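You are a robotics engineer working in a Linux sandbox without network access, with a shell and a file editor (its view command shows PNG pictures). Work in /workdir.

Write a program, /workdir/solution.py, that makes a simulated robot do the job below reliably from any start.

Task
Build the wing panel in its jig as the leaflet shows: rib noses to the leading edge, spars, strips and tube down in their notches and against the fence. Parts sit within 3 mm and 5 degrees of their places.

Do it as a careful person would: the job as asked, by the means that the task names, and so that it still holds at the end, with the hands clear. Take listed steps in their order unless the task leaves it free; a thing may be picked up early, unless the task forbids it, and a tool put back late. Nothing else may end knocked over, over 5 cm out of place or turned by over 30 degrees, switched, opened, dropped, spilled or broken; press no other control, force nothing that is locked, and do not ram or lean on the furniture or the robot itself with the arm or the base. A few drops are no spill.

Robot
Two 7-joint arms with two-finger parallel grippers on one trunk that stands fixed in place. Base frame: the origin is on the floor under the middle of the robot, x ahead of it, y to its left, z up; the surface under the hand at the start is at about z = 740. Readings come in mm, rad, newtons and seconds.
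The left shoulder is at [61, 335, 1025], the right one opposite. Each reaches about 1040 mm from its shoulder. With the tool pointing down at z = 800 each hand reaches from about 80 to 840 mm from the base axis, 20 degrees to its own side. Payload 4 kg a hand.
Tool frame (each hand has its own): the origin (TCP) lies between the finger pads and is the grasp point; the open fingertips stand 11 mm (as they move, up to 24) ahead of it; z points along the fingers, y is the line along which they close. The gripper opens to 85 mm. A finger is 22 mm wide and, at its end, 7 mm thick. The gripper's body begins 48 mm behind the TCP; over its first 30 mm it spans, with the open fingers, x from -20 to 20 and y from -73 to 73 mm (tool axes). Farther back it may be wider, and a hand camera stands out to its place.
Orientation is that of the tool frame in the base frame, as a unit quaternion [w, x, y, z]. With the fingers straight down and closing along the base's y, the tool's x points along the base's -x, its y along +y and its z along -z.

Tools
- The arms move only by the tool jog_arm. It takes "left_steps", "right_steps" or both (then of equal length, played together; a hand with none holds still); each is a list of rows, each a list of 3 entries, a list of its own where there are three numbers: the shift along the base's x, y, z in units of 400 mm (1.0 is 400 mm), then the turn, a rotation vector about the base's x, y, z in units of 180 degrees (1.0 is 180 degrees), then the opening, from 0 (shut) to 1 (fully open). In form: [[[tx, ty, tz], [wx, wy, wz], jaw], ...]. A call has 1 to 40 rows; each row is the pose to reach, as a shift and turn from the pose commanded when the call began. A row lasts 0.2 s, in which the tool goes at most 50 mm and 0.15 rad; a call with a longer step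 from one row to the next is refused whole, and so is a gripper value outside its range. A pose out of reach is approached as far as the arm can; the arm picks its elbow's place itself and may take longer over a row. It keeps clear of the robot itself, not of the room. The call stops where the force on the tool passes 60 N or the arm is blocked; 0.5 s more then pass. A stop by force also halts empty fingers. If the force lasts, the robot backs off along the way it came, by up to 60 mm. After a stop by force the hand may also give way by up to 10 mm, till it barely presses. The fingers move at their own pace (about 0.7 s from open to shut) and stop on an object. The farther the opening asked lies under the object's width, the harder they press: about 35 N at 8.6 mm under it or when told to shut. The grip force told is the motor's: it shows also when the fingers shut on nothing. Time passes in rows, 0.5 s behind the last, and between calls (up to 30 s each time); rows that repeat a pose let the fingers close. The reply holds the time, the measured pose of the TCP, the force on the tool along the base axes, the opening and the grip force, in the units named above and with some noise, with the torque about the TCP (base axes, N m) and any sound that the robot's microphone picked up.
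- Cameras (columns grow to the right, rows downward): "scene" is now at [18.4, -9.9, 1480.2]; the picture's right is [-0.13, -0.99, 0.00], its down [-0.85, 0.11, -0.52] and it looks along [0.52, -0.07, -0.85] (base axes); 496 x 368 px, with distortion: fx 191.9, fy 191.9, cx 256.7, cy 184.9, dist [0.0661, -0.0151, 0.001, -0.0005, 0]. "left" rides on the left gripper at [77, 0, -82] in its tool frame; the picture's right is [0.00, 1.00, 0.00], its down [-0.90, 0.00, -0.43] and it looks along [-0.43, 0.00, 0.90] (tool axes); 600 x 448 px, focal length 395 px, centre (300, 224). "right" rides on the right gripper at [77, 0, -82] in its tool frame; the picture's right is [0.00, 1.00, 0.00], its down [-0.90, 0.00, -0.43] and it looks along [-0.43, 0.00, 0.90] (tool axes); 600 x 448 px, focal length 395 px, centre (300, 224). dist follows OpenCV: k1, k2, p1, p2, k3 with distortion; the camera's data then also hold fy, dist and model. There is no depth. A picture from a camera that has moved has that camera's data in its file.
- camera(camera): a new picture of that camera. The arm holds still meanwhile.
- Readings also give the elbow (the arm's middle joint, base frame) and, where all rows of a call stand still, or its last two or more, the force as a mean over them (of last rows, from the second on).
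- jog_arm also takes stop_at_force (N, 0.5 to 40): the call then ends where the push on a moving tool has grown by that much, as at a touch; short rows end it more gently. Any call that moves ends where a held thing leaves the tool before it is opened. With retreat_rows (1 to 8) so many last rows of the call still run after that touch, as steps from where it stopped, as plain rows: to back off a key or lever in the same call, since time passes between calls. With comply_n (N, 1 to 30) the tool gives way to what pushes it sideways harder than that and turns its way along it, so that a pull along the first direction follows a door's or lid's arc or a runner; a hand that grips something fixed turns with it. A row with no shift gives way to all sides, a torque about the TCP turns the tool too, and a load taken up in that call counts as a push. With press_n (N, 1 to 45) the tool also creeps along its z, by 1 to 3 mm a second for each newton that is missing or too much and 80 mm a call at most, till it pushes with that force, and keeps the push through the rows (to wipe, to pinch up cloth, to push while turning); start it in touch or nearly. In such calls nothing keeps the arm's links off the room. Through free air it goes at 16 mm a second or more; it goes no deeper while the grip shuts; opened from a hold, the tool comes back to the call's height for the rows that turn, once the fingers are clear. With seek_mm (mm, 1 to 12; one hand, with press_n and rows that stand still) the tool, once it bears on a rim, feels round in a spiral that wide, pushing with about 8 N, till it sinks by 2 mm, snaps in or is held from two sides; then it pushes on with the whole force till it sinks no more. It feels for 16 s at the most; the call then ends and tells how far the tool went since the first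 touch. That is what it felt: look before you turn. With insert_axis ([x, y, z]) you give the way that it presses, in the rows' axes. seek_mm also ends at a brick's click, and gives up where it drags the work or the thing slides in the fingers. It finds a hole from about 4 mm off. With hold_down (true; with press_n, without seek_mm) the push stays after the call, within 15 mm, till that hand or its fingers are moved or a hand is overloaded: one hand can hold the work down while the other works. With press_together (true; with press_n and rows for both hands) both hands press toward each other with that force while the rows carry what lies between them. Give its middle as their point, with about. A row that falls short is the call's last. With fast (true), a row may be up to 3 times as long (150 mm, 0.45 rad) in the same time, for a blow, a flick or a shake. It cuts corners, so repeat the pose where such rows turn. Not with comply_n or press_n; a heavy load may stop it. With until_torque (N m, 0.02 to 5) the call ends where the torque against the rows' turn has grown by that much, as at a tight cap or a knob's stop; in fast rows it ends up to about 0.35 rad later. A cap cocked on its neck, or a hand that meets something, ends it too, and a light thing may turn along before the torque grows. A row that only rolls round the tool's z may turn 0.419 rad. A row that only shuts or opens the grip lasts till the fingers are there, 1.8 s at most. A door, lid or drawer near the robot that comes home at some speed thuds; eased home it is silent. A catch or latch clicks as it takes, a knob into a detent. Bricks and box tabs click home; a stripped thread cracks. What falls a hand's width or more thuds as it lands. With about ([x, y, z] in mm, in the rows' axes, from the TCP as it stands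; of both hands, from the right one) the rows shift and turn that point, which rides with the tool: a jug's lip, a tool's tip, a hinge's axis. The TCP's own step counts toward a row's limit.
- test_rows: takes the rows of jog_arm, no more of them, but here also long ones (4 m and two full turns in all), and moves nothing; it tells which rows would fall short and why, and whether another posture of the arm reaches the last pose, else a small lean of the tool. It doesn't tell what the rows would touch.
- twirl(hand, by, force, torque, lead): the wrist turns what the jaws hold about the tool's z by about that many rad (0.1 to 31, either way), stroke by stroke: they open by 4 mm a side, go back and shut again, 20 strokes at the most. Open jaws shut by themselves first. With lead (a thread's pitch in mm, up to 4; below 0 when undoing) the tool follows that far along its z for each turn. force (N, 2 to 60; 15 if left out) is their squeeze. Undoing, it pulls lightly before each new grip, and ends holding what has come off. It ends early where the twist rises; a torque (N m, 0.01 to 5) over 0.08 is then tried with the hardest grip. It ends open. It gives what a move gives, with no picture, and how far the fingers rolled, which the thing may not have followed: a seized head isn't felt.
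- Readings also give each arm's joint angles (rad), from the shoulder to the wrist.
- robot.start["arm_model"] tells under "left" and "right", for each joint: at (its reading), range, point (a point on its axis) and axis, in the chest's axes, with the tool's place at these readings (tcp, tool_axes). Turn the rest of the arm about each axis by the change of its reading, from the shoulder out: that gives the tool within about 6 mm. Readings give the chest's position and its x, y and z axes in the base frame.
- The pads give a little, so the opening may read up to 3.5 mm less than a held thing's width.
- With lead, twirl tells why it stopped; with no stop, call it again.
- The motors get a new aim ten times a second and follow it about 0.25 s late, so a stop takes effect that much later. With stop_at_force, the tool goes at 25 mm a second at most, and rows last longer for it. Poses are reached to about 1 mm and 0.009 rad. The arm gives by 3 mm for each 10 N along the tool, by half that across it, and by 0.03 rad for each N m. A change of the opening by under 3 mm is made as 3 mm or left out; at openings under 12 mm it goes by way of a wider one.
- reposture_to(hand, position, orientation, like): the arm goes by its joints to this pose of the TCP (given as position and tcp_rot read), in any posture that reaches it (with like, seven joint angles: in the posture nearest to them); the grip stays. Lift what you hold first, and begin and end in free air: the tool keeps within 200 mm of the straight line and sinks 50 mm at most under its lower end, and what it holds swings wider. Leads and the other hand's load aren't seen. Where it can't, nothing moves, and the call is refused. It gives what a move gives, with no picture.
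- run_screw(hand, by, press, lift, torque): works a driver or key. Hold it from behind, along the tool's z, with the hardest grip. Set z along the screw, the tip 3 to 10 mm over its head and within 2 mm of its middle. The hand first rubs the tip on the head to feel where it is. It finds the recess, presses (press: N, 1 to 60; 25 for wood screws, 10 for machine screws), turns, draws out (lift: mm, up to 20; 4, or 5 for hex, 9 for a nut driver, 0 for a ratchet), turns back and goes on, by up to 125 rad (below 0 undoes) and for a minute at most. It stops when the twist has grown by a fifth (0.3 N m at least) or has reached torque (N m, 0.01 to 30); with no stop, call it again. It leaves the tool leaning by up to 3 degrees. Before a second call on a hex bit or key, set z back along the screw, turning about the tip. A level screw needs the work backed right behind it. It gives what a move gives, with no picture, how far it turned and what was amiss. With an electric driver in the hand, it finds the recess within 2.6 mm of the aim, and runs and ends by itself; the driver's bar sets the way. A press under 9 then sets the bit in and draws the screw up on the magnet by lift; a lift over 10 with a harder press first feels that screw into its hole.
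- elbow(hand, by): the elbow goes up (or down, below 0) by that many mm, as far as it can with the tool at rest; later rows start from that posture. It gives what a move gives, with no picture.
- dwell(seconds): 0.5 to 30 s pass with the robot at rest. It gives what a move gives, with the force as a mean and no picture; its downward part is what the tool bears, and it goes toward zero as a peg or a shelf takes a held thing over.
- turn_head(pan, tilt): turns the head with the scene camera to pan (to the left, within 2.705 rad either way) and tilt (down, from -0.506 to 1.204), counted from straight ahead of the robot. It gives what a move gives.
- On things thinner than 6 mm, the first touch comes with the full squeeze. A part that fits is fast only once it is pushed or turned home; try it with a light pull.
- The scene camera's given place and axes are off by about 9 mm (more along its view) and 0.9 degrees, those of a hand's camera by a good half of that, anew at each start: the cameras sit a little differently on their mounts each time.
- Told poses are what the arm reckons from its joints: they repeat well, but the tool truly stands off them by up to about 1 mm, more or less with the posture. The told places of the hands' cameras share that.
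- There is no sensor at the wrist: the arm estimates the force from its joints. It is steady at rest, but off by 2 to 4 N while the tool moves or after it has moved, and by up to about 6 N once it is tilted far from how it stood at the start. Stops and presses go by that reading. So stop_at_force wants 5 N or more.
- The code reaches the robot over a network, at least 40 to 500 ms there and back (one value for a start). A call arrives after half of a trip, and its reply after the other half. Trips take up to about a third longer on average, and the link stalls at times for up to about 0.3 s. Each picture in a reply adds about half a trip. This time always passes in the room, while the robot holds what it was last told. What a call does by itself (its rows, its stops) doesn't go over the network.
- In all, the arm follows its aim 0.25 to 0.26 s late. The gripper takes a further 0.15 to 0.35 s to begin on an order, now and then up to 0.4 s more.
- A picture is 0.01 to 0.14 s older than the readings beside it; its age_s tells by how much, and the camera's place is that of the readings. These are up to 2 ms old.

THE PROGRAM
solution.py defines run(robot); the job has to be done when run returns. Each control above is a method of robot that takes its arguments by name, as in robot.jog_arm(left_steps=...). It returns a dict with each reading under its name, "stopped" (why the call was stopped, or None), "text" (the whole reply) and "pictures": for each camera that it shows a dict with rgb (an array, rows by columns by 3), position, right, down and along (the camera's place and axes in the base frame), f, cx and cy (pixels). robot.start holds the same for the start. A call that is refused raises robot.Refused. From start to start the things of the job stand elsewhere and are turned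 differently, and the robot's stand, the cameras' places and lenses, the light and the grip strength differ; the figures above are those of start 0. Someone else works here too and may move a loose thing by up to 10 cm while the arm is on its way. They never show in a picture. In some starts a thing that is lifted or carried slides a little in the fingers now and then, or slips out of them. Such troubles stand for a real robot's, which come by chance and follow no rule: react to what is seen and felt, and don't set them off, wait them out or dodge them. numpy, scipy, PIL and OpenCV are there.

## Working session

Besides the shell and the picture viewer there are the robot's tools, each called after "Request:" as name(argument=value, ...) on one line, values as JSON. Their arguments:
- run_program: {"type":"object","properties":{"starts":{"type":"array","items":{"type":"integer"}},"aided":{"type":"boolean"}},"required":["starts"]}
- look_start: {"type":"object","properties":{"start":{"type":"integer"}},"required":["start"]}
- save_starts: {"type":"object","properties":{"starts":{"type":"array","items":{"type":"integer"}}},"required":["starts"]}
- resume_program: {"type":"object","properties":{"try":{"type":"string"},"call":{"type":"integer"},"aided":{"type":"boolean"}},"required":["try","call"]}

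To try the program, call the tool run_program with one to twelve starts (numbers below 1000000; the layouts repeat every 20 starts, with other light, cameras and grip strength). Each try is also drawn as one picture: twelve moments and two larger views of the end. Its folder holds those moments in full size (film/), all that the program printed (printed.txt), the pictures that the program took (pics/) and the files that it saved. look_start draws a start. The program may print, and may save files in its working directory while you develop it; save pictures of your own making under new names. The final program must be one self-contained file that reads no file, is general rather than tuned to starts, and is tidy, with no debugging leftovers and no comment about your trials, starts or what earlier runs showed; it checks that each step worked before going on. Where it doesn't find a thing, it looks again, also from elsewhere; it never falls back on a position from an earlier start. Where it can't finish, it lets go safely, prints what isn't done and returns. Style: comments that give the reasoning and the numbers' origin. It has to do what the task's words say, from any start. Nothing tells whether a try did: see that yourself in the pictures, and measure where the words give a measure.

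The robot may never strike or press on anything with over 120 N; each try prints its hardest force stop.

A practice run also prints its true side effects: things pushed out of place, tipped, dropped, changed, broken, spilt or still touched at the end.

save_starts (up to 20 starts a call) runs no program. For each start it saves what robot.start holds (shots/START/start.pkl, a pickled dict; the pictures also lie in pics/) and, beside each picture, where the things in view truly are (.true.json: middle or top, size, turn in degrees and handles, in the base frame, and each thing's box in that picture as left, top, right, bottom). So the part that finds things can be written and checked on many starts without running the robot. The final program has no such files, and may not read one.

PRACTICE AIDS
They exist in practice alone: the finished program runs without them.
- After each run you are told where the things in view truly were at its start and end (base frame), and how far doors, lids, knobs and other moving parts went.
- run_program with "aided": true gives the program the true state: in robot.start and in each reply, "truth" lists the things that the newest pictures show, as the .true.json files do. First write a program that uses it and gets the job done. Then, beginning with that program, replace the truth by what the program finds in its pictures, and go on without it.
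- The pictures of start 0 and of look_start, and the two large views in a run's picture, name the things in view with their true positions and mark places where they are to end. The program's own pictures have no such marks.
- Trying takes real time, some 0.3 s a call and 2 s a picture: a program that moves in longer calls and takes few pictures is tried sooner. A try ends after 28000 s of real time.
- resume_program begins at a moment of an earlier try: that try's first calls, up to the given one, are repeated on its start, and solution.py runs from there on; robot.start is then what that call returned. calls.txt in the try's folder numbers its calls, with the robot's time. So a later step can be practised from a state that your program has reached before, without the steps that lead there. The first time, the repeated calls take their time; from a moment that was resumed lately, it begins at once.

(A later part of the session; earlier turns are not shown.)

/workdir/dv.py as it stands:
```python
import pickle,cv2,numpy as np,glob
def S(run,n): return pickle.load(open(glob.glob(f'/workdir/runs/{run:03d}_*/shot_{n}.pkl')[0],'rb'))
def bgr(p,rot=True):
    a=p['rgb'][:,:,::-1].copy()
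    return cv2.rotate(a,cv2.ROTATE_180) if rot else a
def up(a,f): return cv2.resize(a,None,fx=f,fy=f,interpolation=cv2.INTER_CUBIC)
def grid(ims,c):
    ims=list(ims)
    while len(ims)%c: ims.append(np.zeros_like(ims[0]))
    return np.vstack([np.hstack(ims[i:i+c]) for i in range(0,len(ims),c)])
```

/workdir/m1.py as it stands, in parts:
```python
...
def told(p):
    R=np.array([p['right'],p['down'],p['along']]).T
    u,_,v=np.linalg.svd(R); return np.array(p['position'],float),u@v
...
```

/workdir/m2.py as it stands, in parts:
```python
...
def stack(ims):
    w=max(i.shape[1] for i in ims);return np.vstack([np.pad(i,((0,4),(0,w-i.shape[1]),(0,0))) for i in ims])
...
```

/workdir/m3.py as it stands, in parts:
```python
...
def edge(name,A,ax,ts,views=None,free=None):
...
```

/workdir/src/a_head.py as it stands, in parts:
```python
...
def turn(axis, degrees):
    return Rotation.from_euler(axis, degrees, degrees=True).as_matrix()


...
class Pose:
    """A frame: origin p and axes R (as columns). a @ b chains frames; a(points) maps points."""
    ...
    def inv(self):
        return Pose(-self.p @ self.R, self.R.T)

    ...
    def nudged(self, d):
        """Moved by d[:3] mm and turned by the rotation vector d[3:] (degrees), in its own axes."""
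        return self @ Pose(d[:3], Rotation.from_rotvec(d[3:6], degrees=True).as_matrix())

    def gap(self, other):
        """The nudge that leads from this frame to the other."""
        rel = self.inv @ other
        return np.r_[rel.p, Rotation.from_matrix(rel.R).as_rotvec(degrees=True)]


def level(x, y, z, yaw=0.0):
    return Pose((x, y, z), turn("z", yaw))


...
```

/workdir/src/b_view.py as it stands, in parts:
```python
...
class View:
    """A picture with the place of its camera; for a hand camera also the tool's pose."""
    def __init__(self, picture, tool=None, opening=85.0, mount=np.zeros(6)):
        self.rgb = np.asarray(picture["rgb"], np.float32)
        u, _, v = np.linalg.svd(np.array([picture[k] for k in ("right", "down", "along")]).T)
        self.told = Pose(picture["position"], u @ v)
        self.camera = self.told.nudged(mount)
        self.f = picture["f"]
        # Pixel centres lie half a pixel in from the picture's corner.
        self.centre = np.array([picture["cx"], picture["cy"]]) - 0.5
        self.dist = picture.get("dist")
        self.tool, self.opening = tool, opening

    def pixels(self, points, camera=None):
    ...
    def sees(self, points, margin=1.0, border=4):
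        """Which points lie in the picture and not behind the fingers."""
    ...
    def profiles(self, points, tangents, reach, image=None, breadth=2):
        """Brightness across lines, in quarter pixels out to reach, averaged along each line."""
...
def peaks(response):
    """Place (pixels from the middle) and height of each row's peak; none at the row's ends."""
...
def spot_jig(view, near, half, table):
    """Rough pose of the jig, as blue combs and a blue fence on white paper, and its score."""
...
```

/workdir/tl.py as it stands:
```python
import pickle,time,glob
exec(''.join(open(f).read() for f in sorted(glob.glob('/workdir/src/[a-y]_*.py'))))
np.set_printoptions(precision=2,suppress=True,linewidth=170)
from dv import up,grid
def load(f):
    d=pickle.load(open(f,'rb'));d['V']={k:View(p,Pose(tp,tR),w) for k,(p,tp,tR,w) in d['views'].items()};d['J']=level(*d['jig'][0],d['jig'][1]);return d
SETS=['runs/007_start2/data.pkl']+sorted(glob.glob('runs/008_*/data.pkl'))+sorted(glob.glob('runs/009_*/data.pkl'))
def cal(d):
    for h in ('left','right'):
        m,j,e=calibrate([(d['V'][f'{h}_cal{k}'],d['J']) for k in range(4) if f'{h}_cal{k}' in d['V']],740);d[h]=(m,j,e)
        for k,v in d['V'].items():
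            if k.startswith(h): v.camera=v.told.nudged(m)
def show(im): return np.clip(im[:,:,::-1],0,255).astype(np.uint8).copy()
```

Request:
run_program(starts=[0])

```text
start 0: the program ran to its end; ended at 55 s after 40 calls; force stops 0; side effects: none; picture: runs/011_start0/film.png
truly, at the start (base frame, mm): plywood rib middle [519.0, -417.0, 769.0], turned -99.0 degrees; plywood rib middle [540.0, -281.0, 769.0], turned -99.0 degrees; plywood rib middle [529.0, -349.0, 769.0], turned -99.0 degrees; balsa rib middle [543.0, -258.0, 769.0], turned -99.0 degrees; balsa rib middle [536.0, -304.0, 769.0], turned -99.0 degrees; balsa rib middle [533.0, -326.0, 769.0], turned -99.0 degrees; balsa rib middle [526.0, -372.0, 769.0], turned -99.0 degrees; balsa rib middle [523.0, -394.0, 769.0], turned -99.0 degrees; balsa rib middle [516.0, -440.0, 769.0], turned -99.0 degrees; trailing edge middle [565.0, 375.0, 756.0], turned 0.0 degrees; leading edge middle [566.0, 333.0, 759.0], turned 0.0 degrees; carbon strip middle [566.0, 301.0, 755.0], turned 0.0 degrees; spruce spar middle [566.0, 272.0, 756.0], turned 0.0 degrees; carbon strip middle [566.0, 243.0, 755.0], turned 0.0 degrees; spruce spar middle [566.0, 214.0, 756.0], turned 0.0 degrees; brass joiner tube middle [318.0, 36.0, 744.0], turned 83.0 degrees
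truly, at the end (base frame, mm): plywood rib middle [519.0, -417.0, 769.0], turned -99.0 degrees; plywood rib middle [540.0, -281.0, 769.0], turned -99.0 degrees; plywood rib middle [529.0, -349.0, 769.0], turned -99.0 degrees; balsa rib middle [543.0, -258.0, 769.0], turned -99.0 degrees; balsa rib middle [536.0, -304.0, 769.0], turned -99.0 degrees; balsa rib middle [533.0, -326.0, 769.0], turned -99.0 degrees; balsa rib middle [526.0, -372.0, 769.0], turned -99.0 degrees; balsa rib middle [523.0, -394.0, 769.0], turned -99.0 degrees; balsa rib middle [516.0, -440.0, 769.0], turned -99.0 degrees; trailing edge middle [565.0, 375.0, 756.0], turned 0.0 degrees; leading edge middle [566.0, 333.0, 759.0], turned 0.0 degrees; carbon strip middle [566.0, 301.0, 755.0], turned 0.0 degrees; spruce spar middle [566.0, 272.0, 756.0], turned 0.0 degrees; carbon strip middle [566.0, 243.0, 755.0], turned 0.0 degrees; spruce spar middle [566.0, 214.0, 756.0], turned 0.0 degrees; brass joiner tube middle [318.0, 36.0, 744.0], turned 83.0 degrees
0 0.0 [-0.3 -0.2 -0.1] [-0.11  0.46  0.23]
0 0.2 [-0.1 -0.5  0.4] [-0.11  0.46  0.23]
0 0.4 [ 0.9 -1.  -0.2] [-0.11  0.46  0.23]
0 0.6 [ 0.6 -0.5 -0.2] [-0.11  0.46  0.23]
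0 0.8 [ 1.  -0.7  0.3] [-0.11  0.46  0.23]
0 1.0 [ 1.5  0.  -0.1] [-0.11  0.34  0.23]
0 1.2 [ 1.2 -0.2 -0.4] [-0.11  0.46  0.23]
0 1.4 [ 1.5 -0.1  0.2] [-0.11  0.34  0.23]
0 1.6 [ 1.3 -1.  -0.1] [-0.11  0.46  0.23]
1 0.0 [ 0.  -0.2 -0.5] [-0.11  0.46  0.23]
1 0.2 [-0.1 -0.7 -0.2] [-0.11  0.46  0.23]
1 0.4 [ 0.2 -0.2 -0.2] [-0.11  0.46  0.23]
1 0.6 [0.  0.2 0.1] [-0.11  0.46  0.23]
1 0.8 [ 0.1  0.5 -0.4] [-0.11  0.46  0.23]
1 1.0 [ 0.3  1.1 -0.1] [-0.11  0.46  0.23]
1 1.2 [ 0.3  1.3 -0.2] [-0.11  0.46  0.23]
1 1.4 [ 0.3  1.5 -0.1] [-0.11  0.46  0.23]
1 1.6 [ 0.3  1.6 -0.3] [-0.11  0.46  0.23]
5 0.0 [ 0.1 -0.9  0.1] [-0.23  0.34  0.46]
5 0.1 [ 0.3 -0.5 -0.5] [-0.23  0.34  0.46]
5 0.2 [ 0.2 -0.5 -0.5] [-0.23  0.34  0.34]
5 0.3 [ 0.  -0.5  0.5] [-0.23  0.34  0.69]
5 0.4 [ 0.  -0.7 -0.5] [-0.23  0.34  0.57]
5 0.5 [ 0.  -0.7 -0.2] [-0.23  0.34  0.8 ]
5 0.6 [ 0.4 -0.7 -0.1] [-0.23  0.34  0.8 ]
5 0.7 [-0.3 -0.4  0.3] [-0.34  0.34  0.8 ]
5 0.8 [-0.1  0.   0.2] [-0.23  0.34  1.26]
5 0.0 [0.  0.  0.3] [-0.23  0.34  0.34]
5 0.1 [0.1 0.  0.2] [-0.23  0.34  0.34]
5 0.2 [ 0.1 -0.1 -0.1] [-0.23  0.34  0.34]
5 0.3 [0.1 0.  0.2] [-0.23  0.34  0.34]
5 0.4 [ 0.2 -0.9 -0.4] [-0.23  0.34  0.69]
5 0.5 [-0.5 -0.6 -0.6] [-0.23  0.34  0.8 ]
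5 0.6 [ 0.3 -0.2  0.1] [-0.23  0.34  0.8 ]
5 0.7 [ 0.4 -0.2  0.1] [-0.23  0.34  0.8 ]
5 0.8 [-0.7  0.1  0.6] [-0.23  0.34  0.8 ]
{'position': array([597.1,  51.6, 941.7]), 'right': array([ 0.01, -1.  ,  0.  ]), 'down': array([-0.9 , -0.01,  0.44]), 'along': array([-0.44, -0.01, -0.9 ]), 'f': 394.9, 'cx': 300.0, 'cy': 224.0, 'age_s': 0.022}
```

```bash
cd /workdir && cut -c1-400 runs/011_start0/printed.txt | head -12
```

```text
0 0.0 [-0.3 -0.2 -0.1] [-0.11  0.46  0.23]
0 0.2 [-0.1 -0.5  0.4] [-0.11  0.46  0.23]
0 0.4 [ 0.9 -1.  -0.2] [-0.11  0.46  0.23]
0 0.6 [ 0.6 -0.5 -0.2] [-0.11  0.46  0.23]
0 0.8 [ 1.  -0.7  0.3] [-0.11  0.46  0.23]
0 1.0 [ 1.5  0.  -0.1] [-0.11  0.34  0.23]
0 1.2 [ 1.2 -0.2 -0.4] [-0.11  0.46  0.23]
0 1.4 [ 1.5 -0.1  0.2] [-0.11  0.34  0.23]
0 1.6 [ 1.3 -1.  -0.1] [-0.11  0.46  0.23]
1 0.0 [ 0.  -0.2 -0.5] [-0.11  0.46  0.23]
1 0.2 [-0.1 -0.7 -0.2] [-0.11  0.46  0.23]
1 0.4 [ 0.2 -0.2 -0.2] [-0.11  0.46  0.23]
```

```bash
cd /workdir
python3 -c "
from tl import *
s=pickle.load(open('shots/0/start.pkl','rb'))
m=s['arm_model']
for h in ('left','right'):
    print({k:(np.round(v,3).tolist() if k in('range','at') else '') for k,v in m[h].items()})
    print(np.round(m[h]['point'],1).tolist()); print(np.round(m[h]['axis'],2).tolist())
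import json
for i in range(20):
    T=json.load(open(f'shots/{i}/pics/000_scene.true.json')) if glob.glob(f'shots/{i}/pics/000_scene.true.json') else None
    T=T['things'] if isinstance(T,dict) else T
    s=pickle.load(open(f'shots/{i}/start.pkl','rb'))
    j,_=spot_jig(View(s['pictures']['scene']),(550,0),(350,550),740)
    g=lambda n:[(t['centre'][:2],t['yaw']) for t in T if n in t['name']]
    print(i,np.round(j.p[:2]),g('plywood')[:1],g('leading'),g('tube'),g('tip'))
"

```

```text
{'at': [0.275, 0.373, -0.402, 1.31, 0.143, 1.487, 2.477], 'range': [[-3.054, 3.054], [-2.199, 2.199], [-3.054, 3.054], [0.035, 2.531], [-3.054, 3.054], [-2.042, 2.042], [-3.054, 3.054]], 'point': '', 'axis': '', 'slides': '', 'tcp': '', 'tool_axes': ''}
[[60.0, 330.0, -128.4], [61.5, 335.2, 0.0], [136.9, 320.6, 195.9], [206.8, 294.8, 392.8], [366.6, 161.8, 376.3], [449.6, 96.6, 367.4], [449.5, 96.5, 200.0]]
[[0.0, 0.0, -1.0], [0.27, 0.96, 0.0], [0.35, -0.1, 0.93], [0.6, 0.79, -0.14], [0.78, -0.61, -0.08], [0.62, 0.79, 0.0], [-0.0, 0.0, -1.0]]
{'at': [-0.662, 0.569, -1.36, 1.467, 0.557, 1.546, 2.464], 'range': [[-3.054, 3.054], [-2.199, 2.199], [-3.054, 3.054], [0.035, 2.531], [-3.054, 3.054], [-2.042, 2.042], [-3.054, 3.054]], 'point': '', 'axis': '', 'slides': '', 'tcp': '', 'tool_axes': ''}
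[[60.0, -330.0, -128.4], [56.7, -334.2, 0.0], [142.2, -408.9, 177.2], [228.3, -474.3, 357.8], [387.6, -339.8, 356.0], [470.1, -273.4, 353.5], [470.2, -273.4, 186.0]]
[[0.0, 0.0, 1.0], [0.61, 0.79, 0.0], [-0.43, 0.33, -0.84], [-0.52, 0.67, 0.53], [-0.78, -0.63, 0.02], [-0.63, 0.78, -0.0], [-0.0, 0.0, 1.0]]
0 [514.   0.] [([519.0, -417.0], -99.0)] [([566.0, 333.0], 0.0)] [([318.0, 36.0], 83.0)] []
1 [502. -44.] [([381.0, -456.0], -92.0)] [([443.0, 326.0], -5.0)] [([318.0, 89.0], 133.0)] []
2 [618.  84.] [([543.0, -302.0], -90.0)] [([565.0, 432.0], 178.0)] [([408.0, 120.0], -113.0)] []
3 [554. -96.] [([502.0, -543.0], -106.0)] [([502.0, 266.0], 2.0)] [([355.0, 67.0], -66.0)] []
4 [454.  32.] [([444.0, -399.0], -76.0)] [([403.0, 376.0], 1.0)] [([288.0, 131.0], 15.0)] []
5 [506.  96.] [([405.0, -322.0], -91.0)] [([491.0, 451.0], 14.0)] [([319.0, 174.0], -27.0)] []
6 [ 650. -100.] [([663.0, -550.0], -117.0)] [([626.0, 262.0], -1.0)] [([485.0, -60.0], 118.0)] []
7 [650.  48.] [([596.0, -392.0], -96.0)] [([625.0, 396.0], -2.0)] [([459.0, 190.0], -78.0)] []
8 [494.   0.] [([502.0, -459.0], -79.0)] [([458.0, 368.0], -3.0)] [([308.0, 148.0], 22.0)] []
9 [602. -92.] [([496.0, -539.0], -103.0)] [([594.0, 257.0], -9.0)] [([415.0, -22.0], 146.0)] []
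10 [658. -60.] [([577.0, -476.0], -90.0)] [([591.0, 310.0], -3.0)] [([480.0, 30.0], 46.0)] []
11 [610. -16.] [([636.0, -436.0], -66.0)] [([575.0, 363.0], 0.0)] [([447.0, -86.0], 117.0)] []
12 [510.  32.] [([490.0, -419.0], -105.0)] [([443.0, 417.0], 5.0)] [([309.0, 139.0], 35.0)] []
13 [614.  56.] [([673.0, -364.0], -86.0)] [([573.0, 395.0], 5.0)] [([417.0, 106.0], -25.0)] []
14 [ 490. -112.] [([508.0, -550.0], -91.0)] [([458.0, 271.0], 6.0)] [([278.0, -14.0], -98.0)] []
15 [682.   8.] [([665.0, -453.0], -98.0)] [([702.0, 361.0], 12.0)] [([476.0, 113.0], 131.0)] []
16 [650.   0.] [([642.0, -462.0], -91.0)] [([629.0, 385.0], -3.0)] [([478.0, 187.0], -91.0)] []
17 [574.  56.] [([627.0, -377.0], -85.0)] [([513.0, 385.0], 1.0)] [([366.0, 89.0], 44.0)] []
18 [658.  64.] [([658.0, -380.0], -104.0)] [([695.0, 395.0], -5.0)] [([468.0, 94.0], -111.0)] []
19 [662. -72.] [([594.0, -464.0], -80.0)] [([605.0, 306.0], -13.0)] [([465.0, 30.0], -77.0)] []
```

```bash
cd /workdir && cat > src/c_solid.py <<'EOF'


# ---------------------------------------------------------------------------------------------
# The parts' shapes, and how to fit them to a picture.
# ---------------------------------------------------------------------------------------------
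class Solid:
    """An outline (x, z) drawn out along y to either side; frame sets it into the part's axes."""

    def __init__(self, outline, half, frame=Pose(), step=2.0):
        a = np.array(outline, float)
        if (a[:, 0] * np.roll(a[:, 1], -1) - a[:, 1] * np.roll(a[:, 0], -1)).sum() < 0:
            a = a[::-1]
        self.outline, self.half, self.frame = a, half, frame
        corner = np.insert(a, 1, 0.0, axis=1)
        run = np.roll(corner, -1, 0) - corner
        length = np.linalg.norm(run, axis=1)
        run /= length[:, None]
        normal = np.c_[run[:, 2], run[:, 1], -run[:, 0]]
        y = np.array([0.0, 1.0, 0.0])

        def spread(span):
            count = max(1, int(span / step))
            return (np.arange(count) + 0.5) / count * span

        # Each row: a point on an edge, the edge's direction and the two faces that meet there.
        rows = []
        for i in range(len(a)):
            if length[i] > 2.5:
                rows += [(corner[i] + t * run[i] + side * half * y, run[i], normal[i], side * y)
                         for side in (-1, 1) for t in spread(length[i])]
            if normal[i] @ normal[i - 1] < 0.9:
                rows += [(corner[i] + (t - half) * y, y, normal[i], normal[i - 1])
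                         for t in spread(2 * half)]
        rows = np.array(rows)
        self.points = frame(rows[:, 0])
        self.tangents, self.faces = rows[:, 1] @ frame.R.T, rows[:, 2:] @ frame.R.T
        corners = frame(np.r_[corner - half * y, corner + half * y])
        self.box = corners.min(0), corners.max(0)

    def hides(self, eye, points):
        """Which points (in the part's axes) lie behind this solid, seen from the eye."""
        eye, points = self.frame.inv(eye), self.frame.inv(points)
        ray = eye - points
        ray[np.abs(ray) < 1e-9] = 1e-9
        # Cut each ray to the slab between the end faces, then meet it with the outline.
        ends = (np.array([-self.half, self.half]) - points[:, 1:2]) / ray[:, 1:2]
        enter, leave = np.maximum(ends.min(1), 0)[:, None], ends.max(1)[:, None]
        start, ray = points[:, None, ::2], ray[:, None, ::2]
        side = np.roll(self.outline, -1, 0) - self.outline

        def cross(a, b):
            return a[..., 0] * b[..., 1] - a[..., 1] * b[..., 0]

        slant = cross(ray, side)
        slant[np.abs(slant) < 1e-12] = 1e-12
        t, s = cross(self.outline - start, side) / slant, cross(self.outline - start, ray) / slant
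        meets = (s >= 0) & (s < 1) & (t > enter)
        return (enter < leave)[:, 0] & ((meets & (t < leave)).any(1) | (meets.sum(1) % 2 == 1))

    def edges(self, view, pose, others=()):
        """Points on the edges that the view shows, with their directions, in the part's axes."""
        eye = pose.inv(view.camera.p)
        sight = eye - self.points
        sight /= np.linalg.norm(sight, axis=1, keepdims=True)
        seen = (self.faces @ sight[..., None] > 0).any((1, 2))
        seen &= ~self.hides(eye, self.points + 0.05 * self.faces.sum(1))
        seen &= view.sees(pose(self.points), 1.5)
        for at, solid in others:
            seen[seen] = ~solid.hides(at.inv(view.camera.p), at.inv(pose(self.points[seen])))
        return self.points[seen], self.tangents[seen]


def rib_outline(notches):
    """The airfoil, with chamfered notches (middle, width, floor) in its top and one for the
    lower spar in its flat bottom."""
    xs = np.array([-75, -55, -33, -20, -7, 5, 12, 22, 33, 42, 50, 60, 68, 75.0])
    zs = np.array([9.5, 14.8, 20.3, 23.5, 25.5, 27, 27.5, 27.5, 27, 26, 24.7, 22, 18.5, 14.5])
    top = [(x, z) for x, z in zip(xs, zs) if all(abs(x - m) > w / 2 + 1.5 for m, w, _ in notches)]
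    for middle, width, floor in notches:
        for side in (-1, 1):
            x = middle + side * width / 2
            top += [(x + side, np.interp(x + side, xs, zs)),
                    (x + side * 1e-3, np.interp(x, xs, zs) - 1), (x, floor)]
    bottom = [(75, 0), (32.3, 0), (31.3, 1), (31.3, 8.2), (22.7, 8.2), (22.7, 1), (21.7, 0), (-75, 0)]
    return sorted(top) + bottom


def stick(outline, length=330.0):
    return Solid(outline, length / 2, step=3.0)


def square(side):
    return [(-side / 2, 0), (side / 2, 0), (side / 2, side), (-side / 2, side)]


NOTCHES = [(27.0, 8.6, 19.7), (55.0, 6.6, 17.3), (-38.0, 6.6, 13.3)]
SOLIDS = {
    "balsa": Solid(rib_outline(NOTCHES), 1.5),
    "ply": Solid(rib_outline(NOTCHES + [(-1.0, 8.7, 13.0)]), 1.5),
    "spar": stick(square(8)),
    "strip": stick(square(6)),
    "tube": stick(square(8), 100.0),
    "leading": stick([(-6, 0), (2, 0), (6, 4), (6, 10), (2, 14), (-6, 14)]),
    "trailing": stick([(-12.5, 0), (12.5, 0), (12.5, 9), (-12.5, 3)]),
    "tip": Solid([(88, 0), (76.5, 21), (42, 32), (-15.5, 32), (-71, 26), (-99.5, 12), (-101, 0)],
                 6.0, Pose((0, 15, 6), turn("x", 90))),
}


def contrast_profiles(view, points, tangents, reach):
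    """How fast the colour changes across edges, in quarter pixels out to reach."""
    uv, across, values = view.profiles(points, tangents, reach + 3, view.tone)
    slope = gaussian_filter1d(values, 3.0, axis=1, order=1) * 4
    return uv, across, np.linalg.norm(slope, axis=2)[:, 12:-12]


def fit_solid(views, solid, pose, doubt, pivot=(0, 0, 0), others=()):
    """Fits a solid's edges to the views, starting from pose. doubt is how far that may be off:
    along the part's axes (mm) and about them at the pivot (degrees); 0 holds that freedom.
    Returns the pose and, for the edges along and across the part, the shares that were found."""
    doubt, pivot = np.array(doubt, float), Pose(pivot)
    free = np.flatnonzero(doubt)
    start = pose

    def moved(pose, d):
        full = np.zeros(6)
        full[free] = d
        return (pose @ pivot).nudged(full) @ pivot.inv

    def observe(pose, reach):
        """Contrast across each edge, and how many pixels each freedom moves that edge."""
        out = []
        for view in views:
            points, tangents = solid.edges(view, pose, others)
            uv, across, contrast = contrast_profiles(view, pose(points), tangents @ pose.R.T, reach)
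            rates = [((view.pixels(moved(pose, 0.01 * d)(points)) - uv) * across).sum(1) * 100
                     for d in np.eye(len(free))]
            out.append((contrast, np.array(rates).T, tangents))
        return [np.concatenate(column) for column in zip(*out)]

    long_axis = int(np.argmax(solid.box[1] - solid.box[0]))
    _, rates, tangents = observe(pose, 1)
    if len(rates) < 12:
        return pose, np.zeros(2)
    # First a search over the whole doubt, two freedoms at a time, for the most contrast.
    sway = np.abs(rates) * doubt[free]
    reach = int(min(np.percentile(sway.sum(1), 95), 70)) + 3
    contrast, rates, _ = observe(pose, reach)
    gain = gaussian_filter1d(np.minimum(contrast, 0.12), 2.0, axis=1)
    gain = np.pad(gain - gain.mean(1, keepdims=True), ((0, 0), (1, 1)))
    d = np.zeros(len(free))
    for group in 2 * [(1 - long_axis, 5), (long_axis,), (2, 4 - long_axis)]:
        which = [i for i, axis in enumerate(free) if axis in group]
        if not which:
            continue
        rows = np.flatnonzero(np.abs(rates[:, which]).max(1) > 0.3 * np.abs(rates[:, which]).max())
        counts = np.clip(np.percentile(sway[rows][:, which], 90, axis=0), 2, 60).astype(int)
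        trials = np.tile(d, (np.prod(2 * counts + 1), 1))
        trials[:, which] = np.stack(np.meshgrid(
            *[np.linspace(-1, 1, 2 * n + 1) * doubt[free[i]] for i, n in zip(which, counts)]),
            -1).reshape(-1, len(which))
        rows = rows[::max(1, len(rows) // 120)]
        at = np.clip(np.rint(4 * (trials @ rates[rows].T + reach)).astype(int) + 1, 0,
                     gain.shape[1] - 1)
        score = gain[rows, at].mean(1)
        # Among equals the nearer one wins.
        d = trials[np.argmax(score * (1 - 0.1 * ((trials / doubt[free]) ** 2)[:, which].mean(1)))]
    pose = moved(pose, d)
    # Then to a fraction of a pixel.
    for reach in (2.5, 1.5):
        contrast, rates, tangents = observe(pose, reach)
        if len(rates) < 12:
            return pose, np.zeros(2)
        offset, strength = peaks(contrast)
        weight = np.clip(strength / 0.05, 0, 1) * (strength > 0.015)
        drift = (start @ pivot).gap(pose @ pivot)[free]
        fit = least_squares(lambda d: np.r_[weight * (rates @ d - offset),
                                            0.4 * (drift + d) / doubt[free]],
                            np.zeros(len(free)), loss="cauchy", f_scale=0.4)
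        pose = moved(pose, fit.x)
    found = (weight > 0) & (np.abs(rates @ fit.x - offset) < 0.8)
    along = np.abs(tangents[:, long_axis]) > 0.7
    return pose, np.array([found[rows].mean() if rows.any() else 0.0 for rows in (along, ~along)])
EOF
python3 - <<'EOF'
import re
s=open('/workdir/src/b_view.py').read()
s=s.replace("""        u, _, v = np.linalg.svd""","""        # Square roots even out the grain between dark and bright places.
        self.tone = np.sqrt(self.rgb / self.rgb.mean((0, 1)) + 0.05)
        u, _, v = np.linalg.svd""")
open('/workdir/src/b_view.py','w').write(s)
EOF
cat >> tl.py <<'EOF'
KIND={'plywood rib':'ply','balsa rib':'balsa','trailing edge':'trailing','leading edge':'leading','carbon strip':'strip','spruce spar':'spar','brass joiner tube':'tube'}
def things(T): return T['things'] if isinstance(T,dict) else T
def tpose(t):
    return level(*t['centre'][:2],t['foot_top_z'][0],t['yaw']+90)
def draw(v,solid,pose,z=2,im=None,col=(0,0,255),others=()):
    im=up(show(v.rgb),z) if im is None else im
    p,t=solid.edges(v,pose,others)
    for q in v.pixels(pose(p)): cv2.circle(im,tuple(np.rint(((q+0.5)*z-0.5)*16).astype(int).tolist()),14,col,-1,cv2.LINE_AA,4)
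    return im
EOF
cat > t3.py <<'EOF'
from tl import *
import os
ims=[]
for f in SETS:
    d=load(f)
    c=f+'.cal'
    if os.path.exists(c):
        for h,(m,p,y) in pickle.load(open(c,'rb')).items():
            d[h]=(m,level(*p,y),0)
            for k,v in d['V'].items():
                if k.startswith(h): v.camera=v.told.nudged(m)
    else:
        cal(d); pickle.dump({h:(d[h][0],d[h][1].p,d[h][1].yaw) for h in('left','right')},open(c,'wb'))
    T=things(d['truth'])
    for k,v in d['V'].items():
        if 'part' not in k: continue
        t=T[int(k.split('part')[1])]; kind=KIND[t['name']]; h=k.split('_')[0]
        P=tpose(t); P.p[2]+=d[h][1].p[2]-752.3
        oth=[(tpose(u),SOLIDS[KIND[u['name']]]) for u in T if u is not t and np.linalg.norm(np.subtract(u['centre'],t['centre']))<60]
        t0=time.process_time()
        res=[]
        for off in ((0,0,0,0,0,0),(3,-3,0,0,0,1.5)):
            Q,sh=fit_solid([v],SOLIDS[kind],P.nudged(np.array(off,float)),(6,6,0,0,0,3),others=oth); res.append(Q)
        print(f[5:16],k,kind,P.gap(res[0])[[0,1,5]],res[0].gap(res[1])[[0,1,5]],sh,round(time.process_time()-t0,2))
        if f==SETS[2]: ims.append(draw(v,SOLIDS[kind],res[0],others=oth))
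cv2.imwrite('v/a.png',grid([ims[i] for i in (0,1,4,7)],2))
EOF
python3 t3.py
```

```text
007_start2/ right_part0 ply [-0.49 -0.43  0.36] [4.81 0.01 0.01] [0.81 0.57] 0.18
007_start2/ right_part2 ply [ 0.17 -0.53  0.3 ] [0.02 0.   0.  ] [0.84 0.71] 0.17
007_start2/ right_part3 balsa [-0.33 -0.63  0.29] [0.01 0.   0.  ] [0.93 0.87] 0.14
007_start2/ right_part5 balsa [ 0.33 -0.87  0.25] [-0.01 -0.    0.  ] [1.   0.81] 0.17
007_start2/ left_part9 trailing [ 1.5  -0.53 -0.46] [ 0. -0.  0.] [1. 1.] 0.12
007_start2/ left_part10 leading [-1.86  0.9   0.39] [ 0. -0.  0.] [0.98 1.  ] 0.24
007_start2/ left_part11 strip [ 1.29 -1.17 -0.44] [-0.01 -5.71  0.  ] [0.96 1.  ] 0.17
007_start2/ left_part12 spar [ 1.53 -0.08 -0.42] [ 0. -0.  0.] [0.95 1.  ] 0.18
007_start2/ left_part13 strip [ 1.41 -1.26 -0.42] [ 0.   -0.01  0.  ] [1. 1.] 0.16
007_start2/ left_part14 spar [ 1.59 -0.66 -0.44] [ 0. -0.  0.] [1. 1.] 0.14
007_start2/ left_part15 tube [ 0.27  1.47 -0.43] [ 0. -0.  0.] [1. 1.] 0.07
008_start14 right_part0 ply [ 0.3   0.41 -0.45] [ 4.93  0.01 -0.  ] [0.93 0.66] 0.18
008_start14 right_part3 balsa [ 0.1   0.22 -0.41] [ 6.82 -0.01 -0.  ] [0.99 0.69] 0.18
008_start14 right_part5 balsa [ 0.45  0.35 -0.45] [ 6.88 -0.01  0.  ] [0.97 0.64] 0.15
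008_start14 left_part9 trailing [0.2  0.28 0.22] [ 0. -0.  0.] [1. 1.] 0.16
008_start14 left_part10 leading [0.42 0.55 0.19] [ 0. -0.  0.] [0.99 1.  ] 0.21
008_start14 left_part11 strip [1.04 1.02 0.23] [ 0.   -0.01  0.  ] [0.99 1.  ] 0.15
008_start14 left_part14 spar [1.35 0.5  0.2 ] [ 0. -0.  0.] [1. 1.] 0.16
008_start14 left_part15 tube [-0.5   0.64 -0.43] [ 0. -0.  0.] [0.89 1.  ] 0.08
008_start15 right_part0 ply [-0.71 -1.26  0.17] [-0.01  0.   -0.  ] [0.8  0.84] 0.17
008_start15 right_part3 balsa [ 0.21 -0.72  0.11] [-0.02  0.    0.  ] [1.   0.81] 0.1
008_start15 right_part5 balsa [-0.11 -1.09  0.2 ] [-0. -0.  0.] [1.  0.8] 0.2
008_start15 left_part9 trailing [-1.73  1.04  0.03] [ 0. -0.  0.] [0.79 1.  ] 0.16
008_start15 left_part10 leading [-1.22  1.21 -0.09] [ 0. -0.  0.] [0.97 1.  ] 0.21
008_start15 left_part11 strip [-1.71  1.07 -0.12] [ 0.   -0.01  0.  ] [0.98 1.  ] 0.16
008_start15 left_part14 spar [-0.96  0.3  -0.13] [ 0. -0.  0.] [0.95 1.  ] 0.18
008_start15 left_part15 tube [0.68 0.3  0.44] [ 0. -0.  0.] [1. 1.] 0.07
008_start6/ right_part0 ply [ 0.25  0.29 -0.27] [ 5.49 -0.   -0.01] [0.84 0.67] 0.21
008_start6/ right_part3 balsa [-0.21  0.37 -0.29] [5.95 0.02 0.02] [0.97 0.71] 0.19
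008_start6/ right_part5 balsa [ 0.06  0.07 -0.27] [0.04 0.   0.  ] [1.   0.87] 0.21
008_start6/ left_part9 trailing [-0.85 -0.74  0.29] [ 0. -0.  0.] [1. 1.] 0.14
008_start6/ left_part10 leading [-0.67 -1.14  0.28] [ 0. -0.  0.] [1. 1.] 0.21
008_start6/ left_part11 strip [-0.87 -1.23  0.27] [ 0.   -0.01  0.  ] [0.95 1.  ] 0.16
008_start6/ left_part14 spar [-0.69 -0.67  0.27] [ 0. -0.  0.] [1. 1.] 0.15
008_start6/ left_part15 tube [-1.19  1.27  0.36] [ 0. -0.  0.] [1. 1.] 0.08
```

```bash
cd /workdir && python3 - <<'EOF'
s=open('/workdir/src/c_solid.py').read()
a=s.index("    long_axis = int(")
b=s.index("    # Then to a fraction")
s=s[:a]+'''    long_axis = int(np.argmax(solid.box[1] - solid.box[0]))
    # First search the whole doubt for the most contrast: sideways and turning, then lengthwise,
    # then in height and pitch.
    for group in 2 * [(1 - long_axis, 5), (long_axis,), (2, 4 - long_axis)]:
        which = np.flatnonzero(np.isin(free, group))
        if not len(which):
            continue
        span = doubt[free[which]]
        sway = np.abs(observe(pose, 1)[1][:, which]) * span
        if len(sway) < 12:
            return pose, np.zeros(2)
        rows = np.flatnonzero(sway.sum(1) > 0.3 * sway.sum(1).max())
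        rows = rows[::max(1, len(rows) // 120)]
        reach = int(min(sway.sum(1).max(), 80)) + 3
        contrast, rates, _ = observe(pose, reach)
        gain = gaussian_filter1d(np.minimum(contrast[rows], 0.12), 2.0, axis=1)
        gain = np.pad(gain - gain.mean(1, keepdims=True), ((0, 0), (1, 1)))
        trials = np.stack(np.meshgrid(*[np.linspace(-1, 1, 2 * int(np.clip(n, 2, 60)) + 1)
                                        for n in sway.max(0)]), -1).reshape(-1, len(which))
        at = np.rint(4 * ((trials * span) @ rates[rows][:, which].T + reach)).astype(int) + 1
        score = gain[np.arange(len(rows)), np.clip(at, 0, gain.shape[1] - 1)].mean(1)
        # Among equals the nearer one wins.
        d = np.zeros(len(free))
        d[which] = span * trials[np.argmax(score * (1 - 0.1 * (trials ** 2).mean(1)))]
        pose = moved(pose, d)
'''+s[b:]
open('/workdir/src/c_solid.py','w').write(s)
EOF
python3 t3.py | awk '{print}' | grep -v "\[ *-\?0\.0\?[0-9]\? *-\?0\.0\?[0-9]\? *-\?0\.0\?[0-9]\? *\] \["
```

```text
(no output)
```

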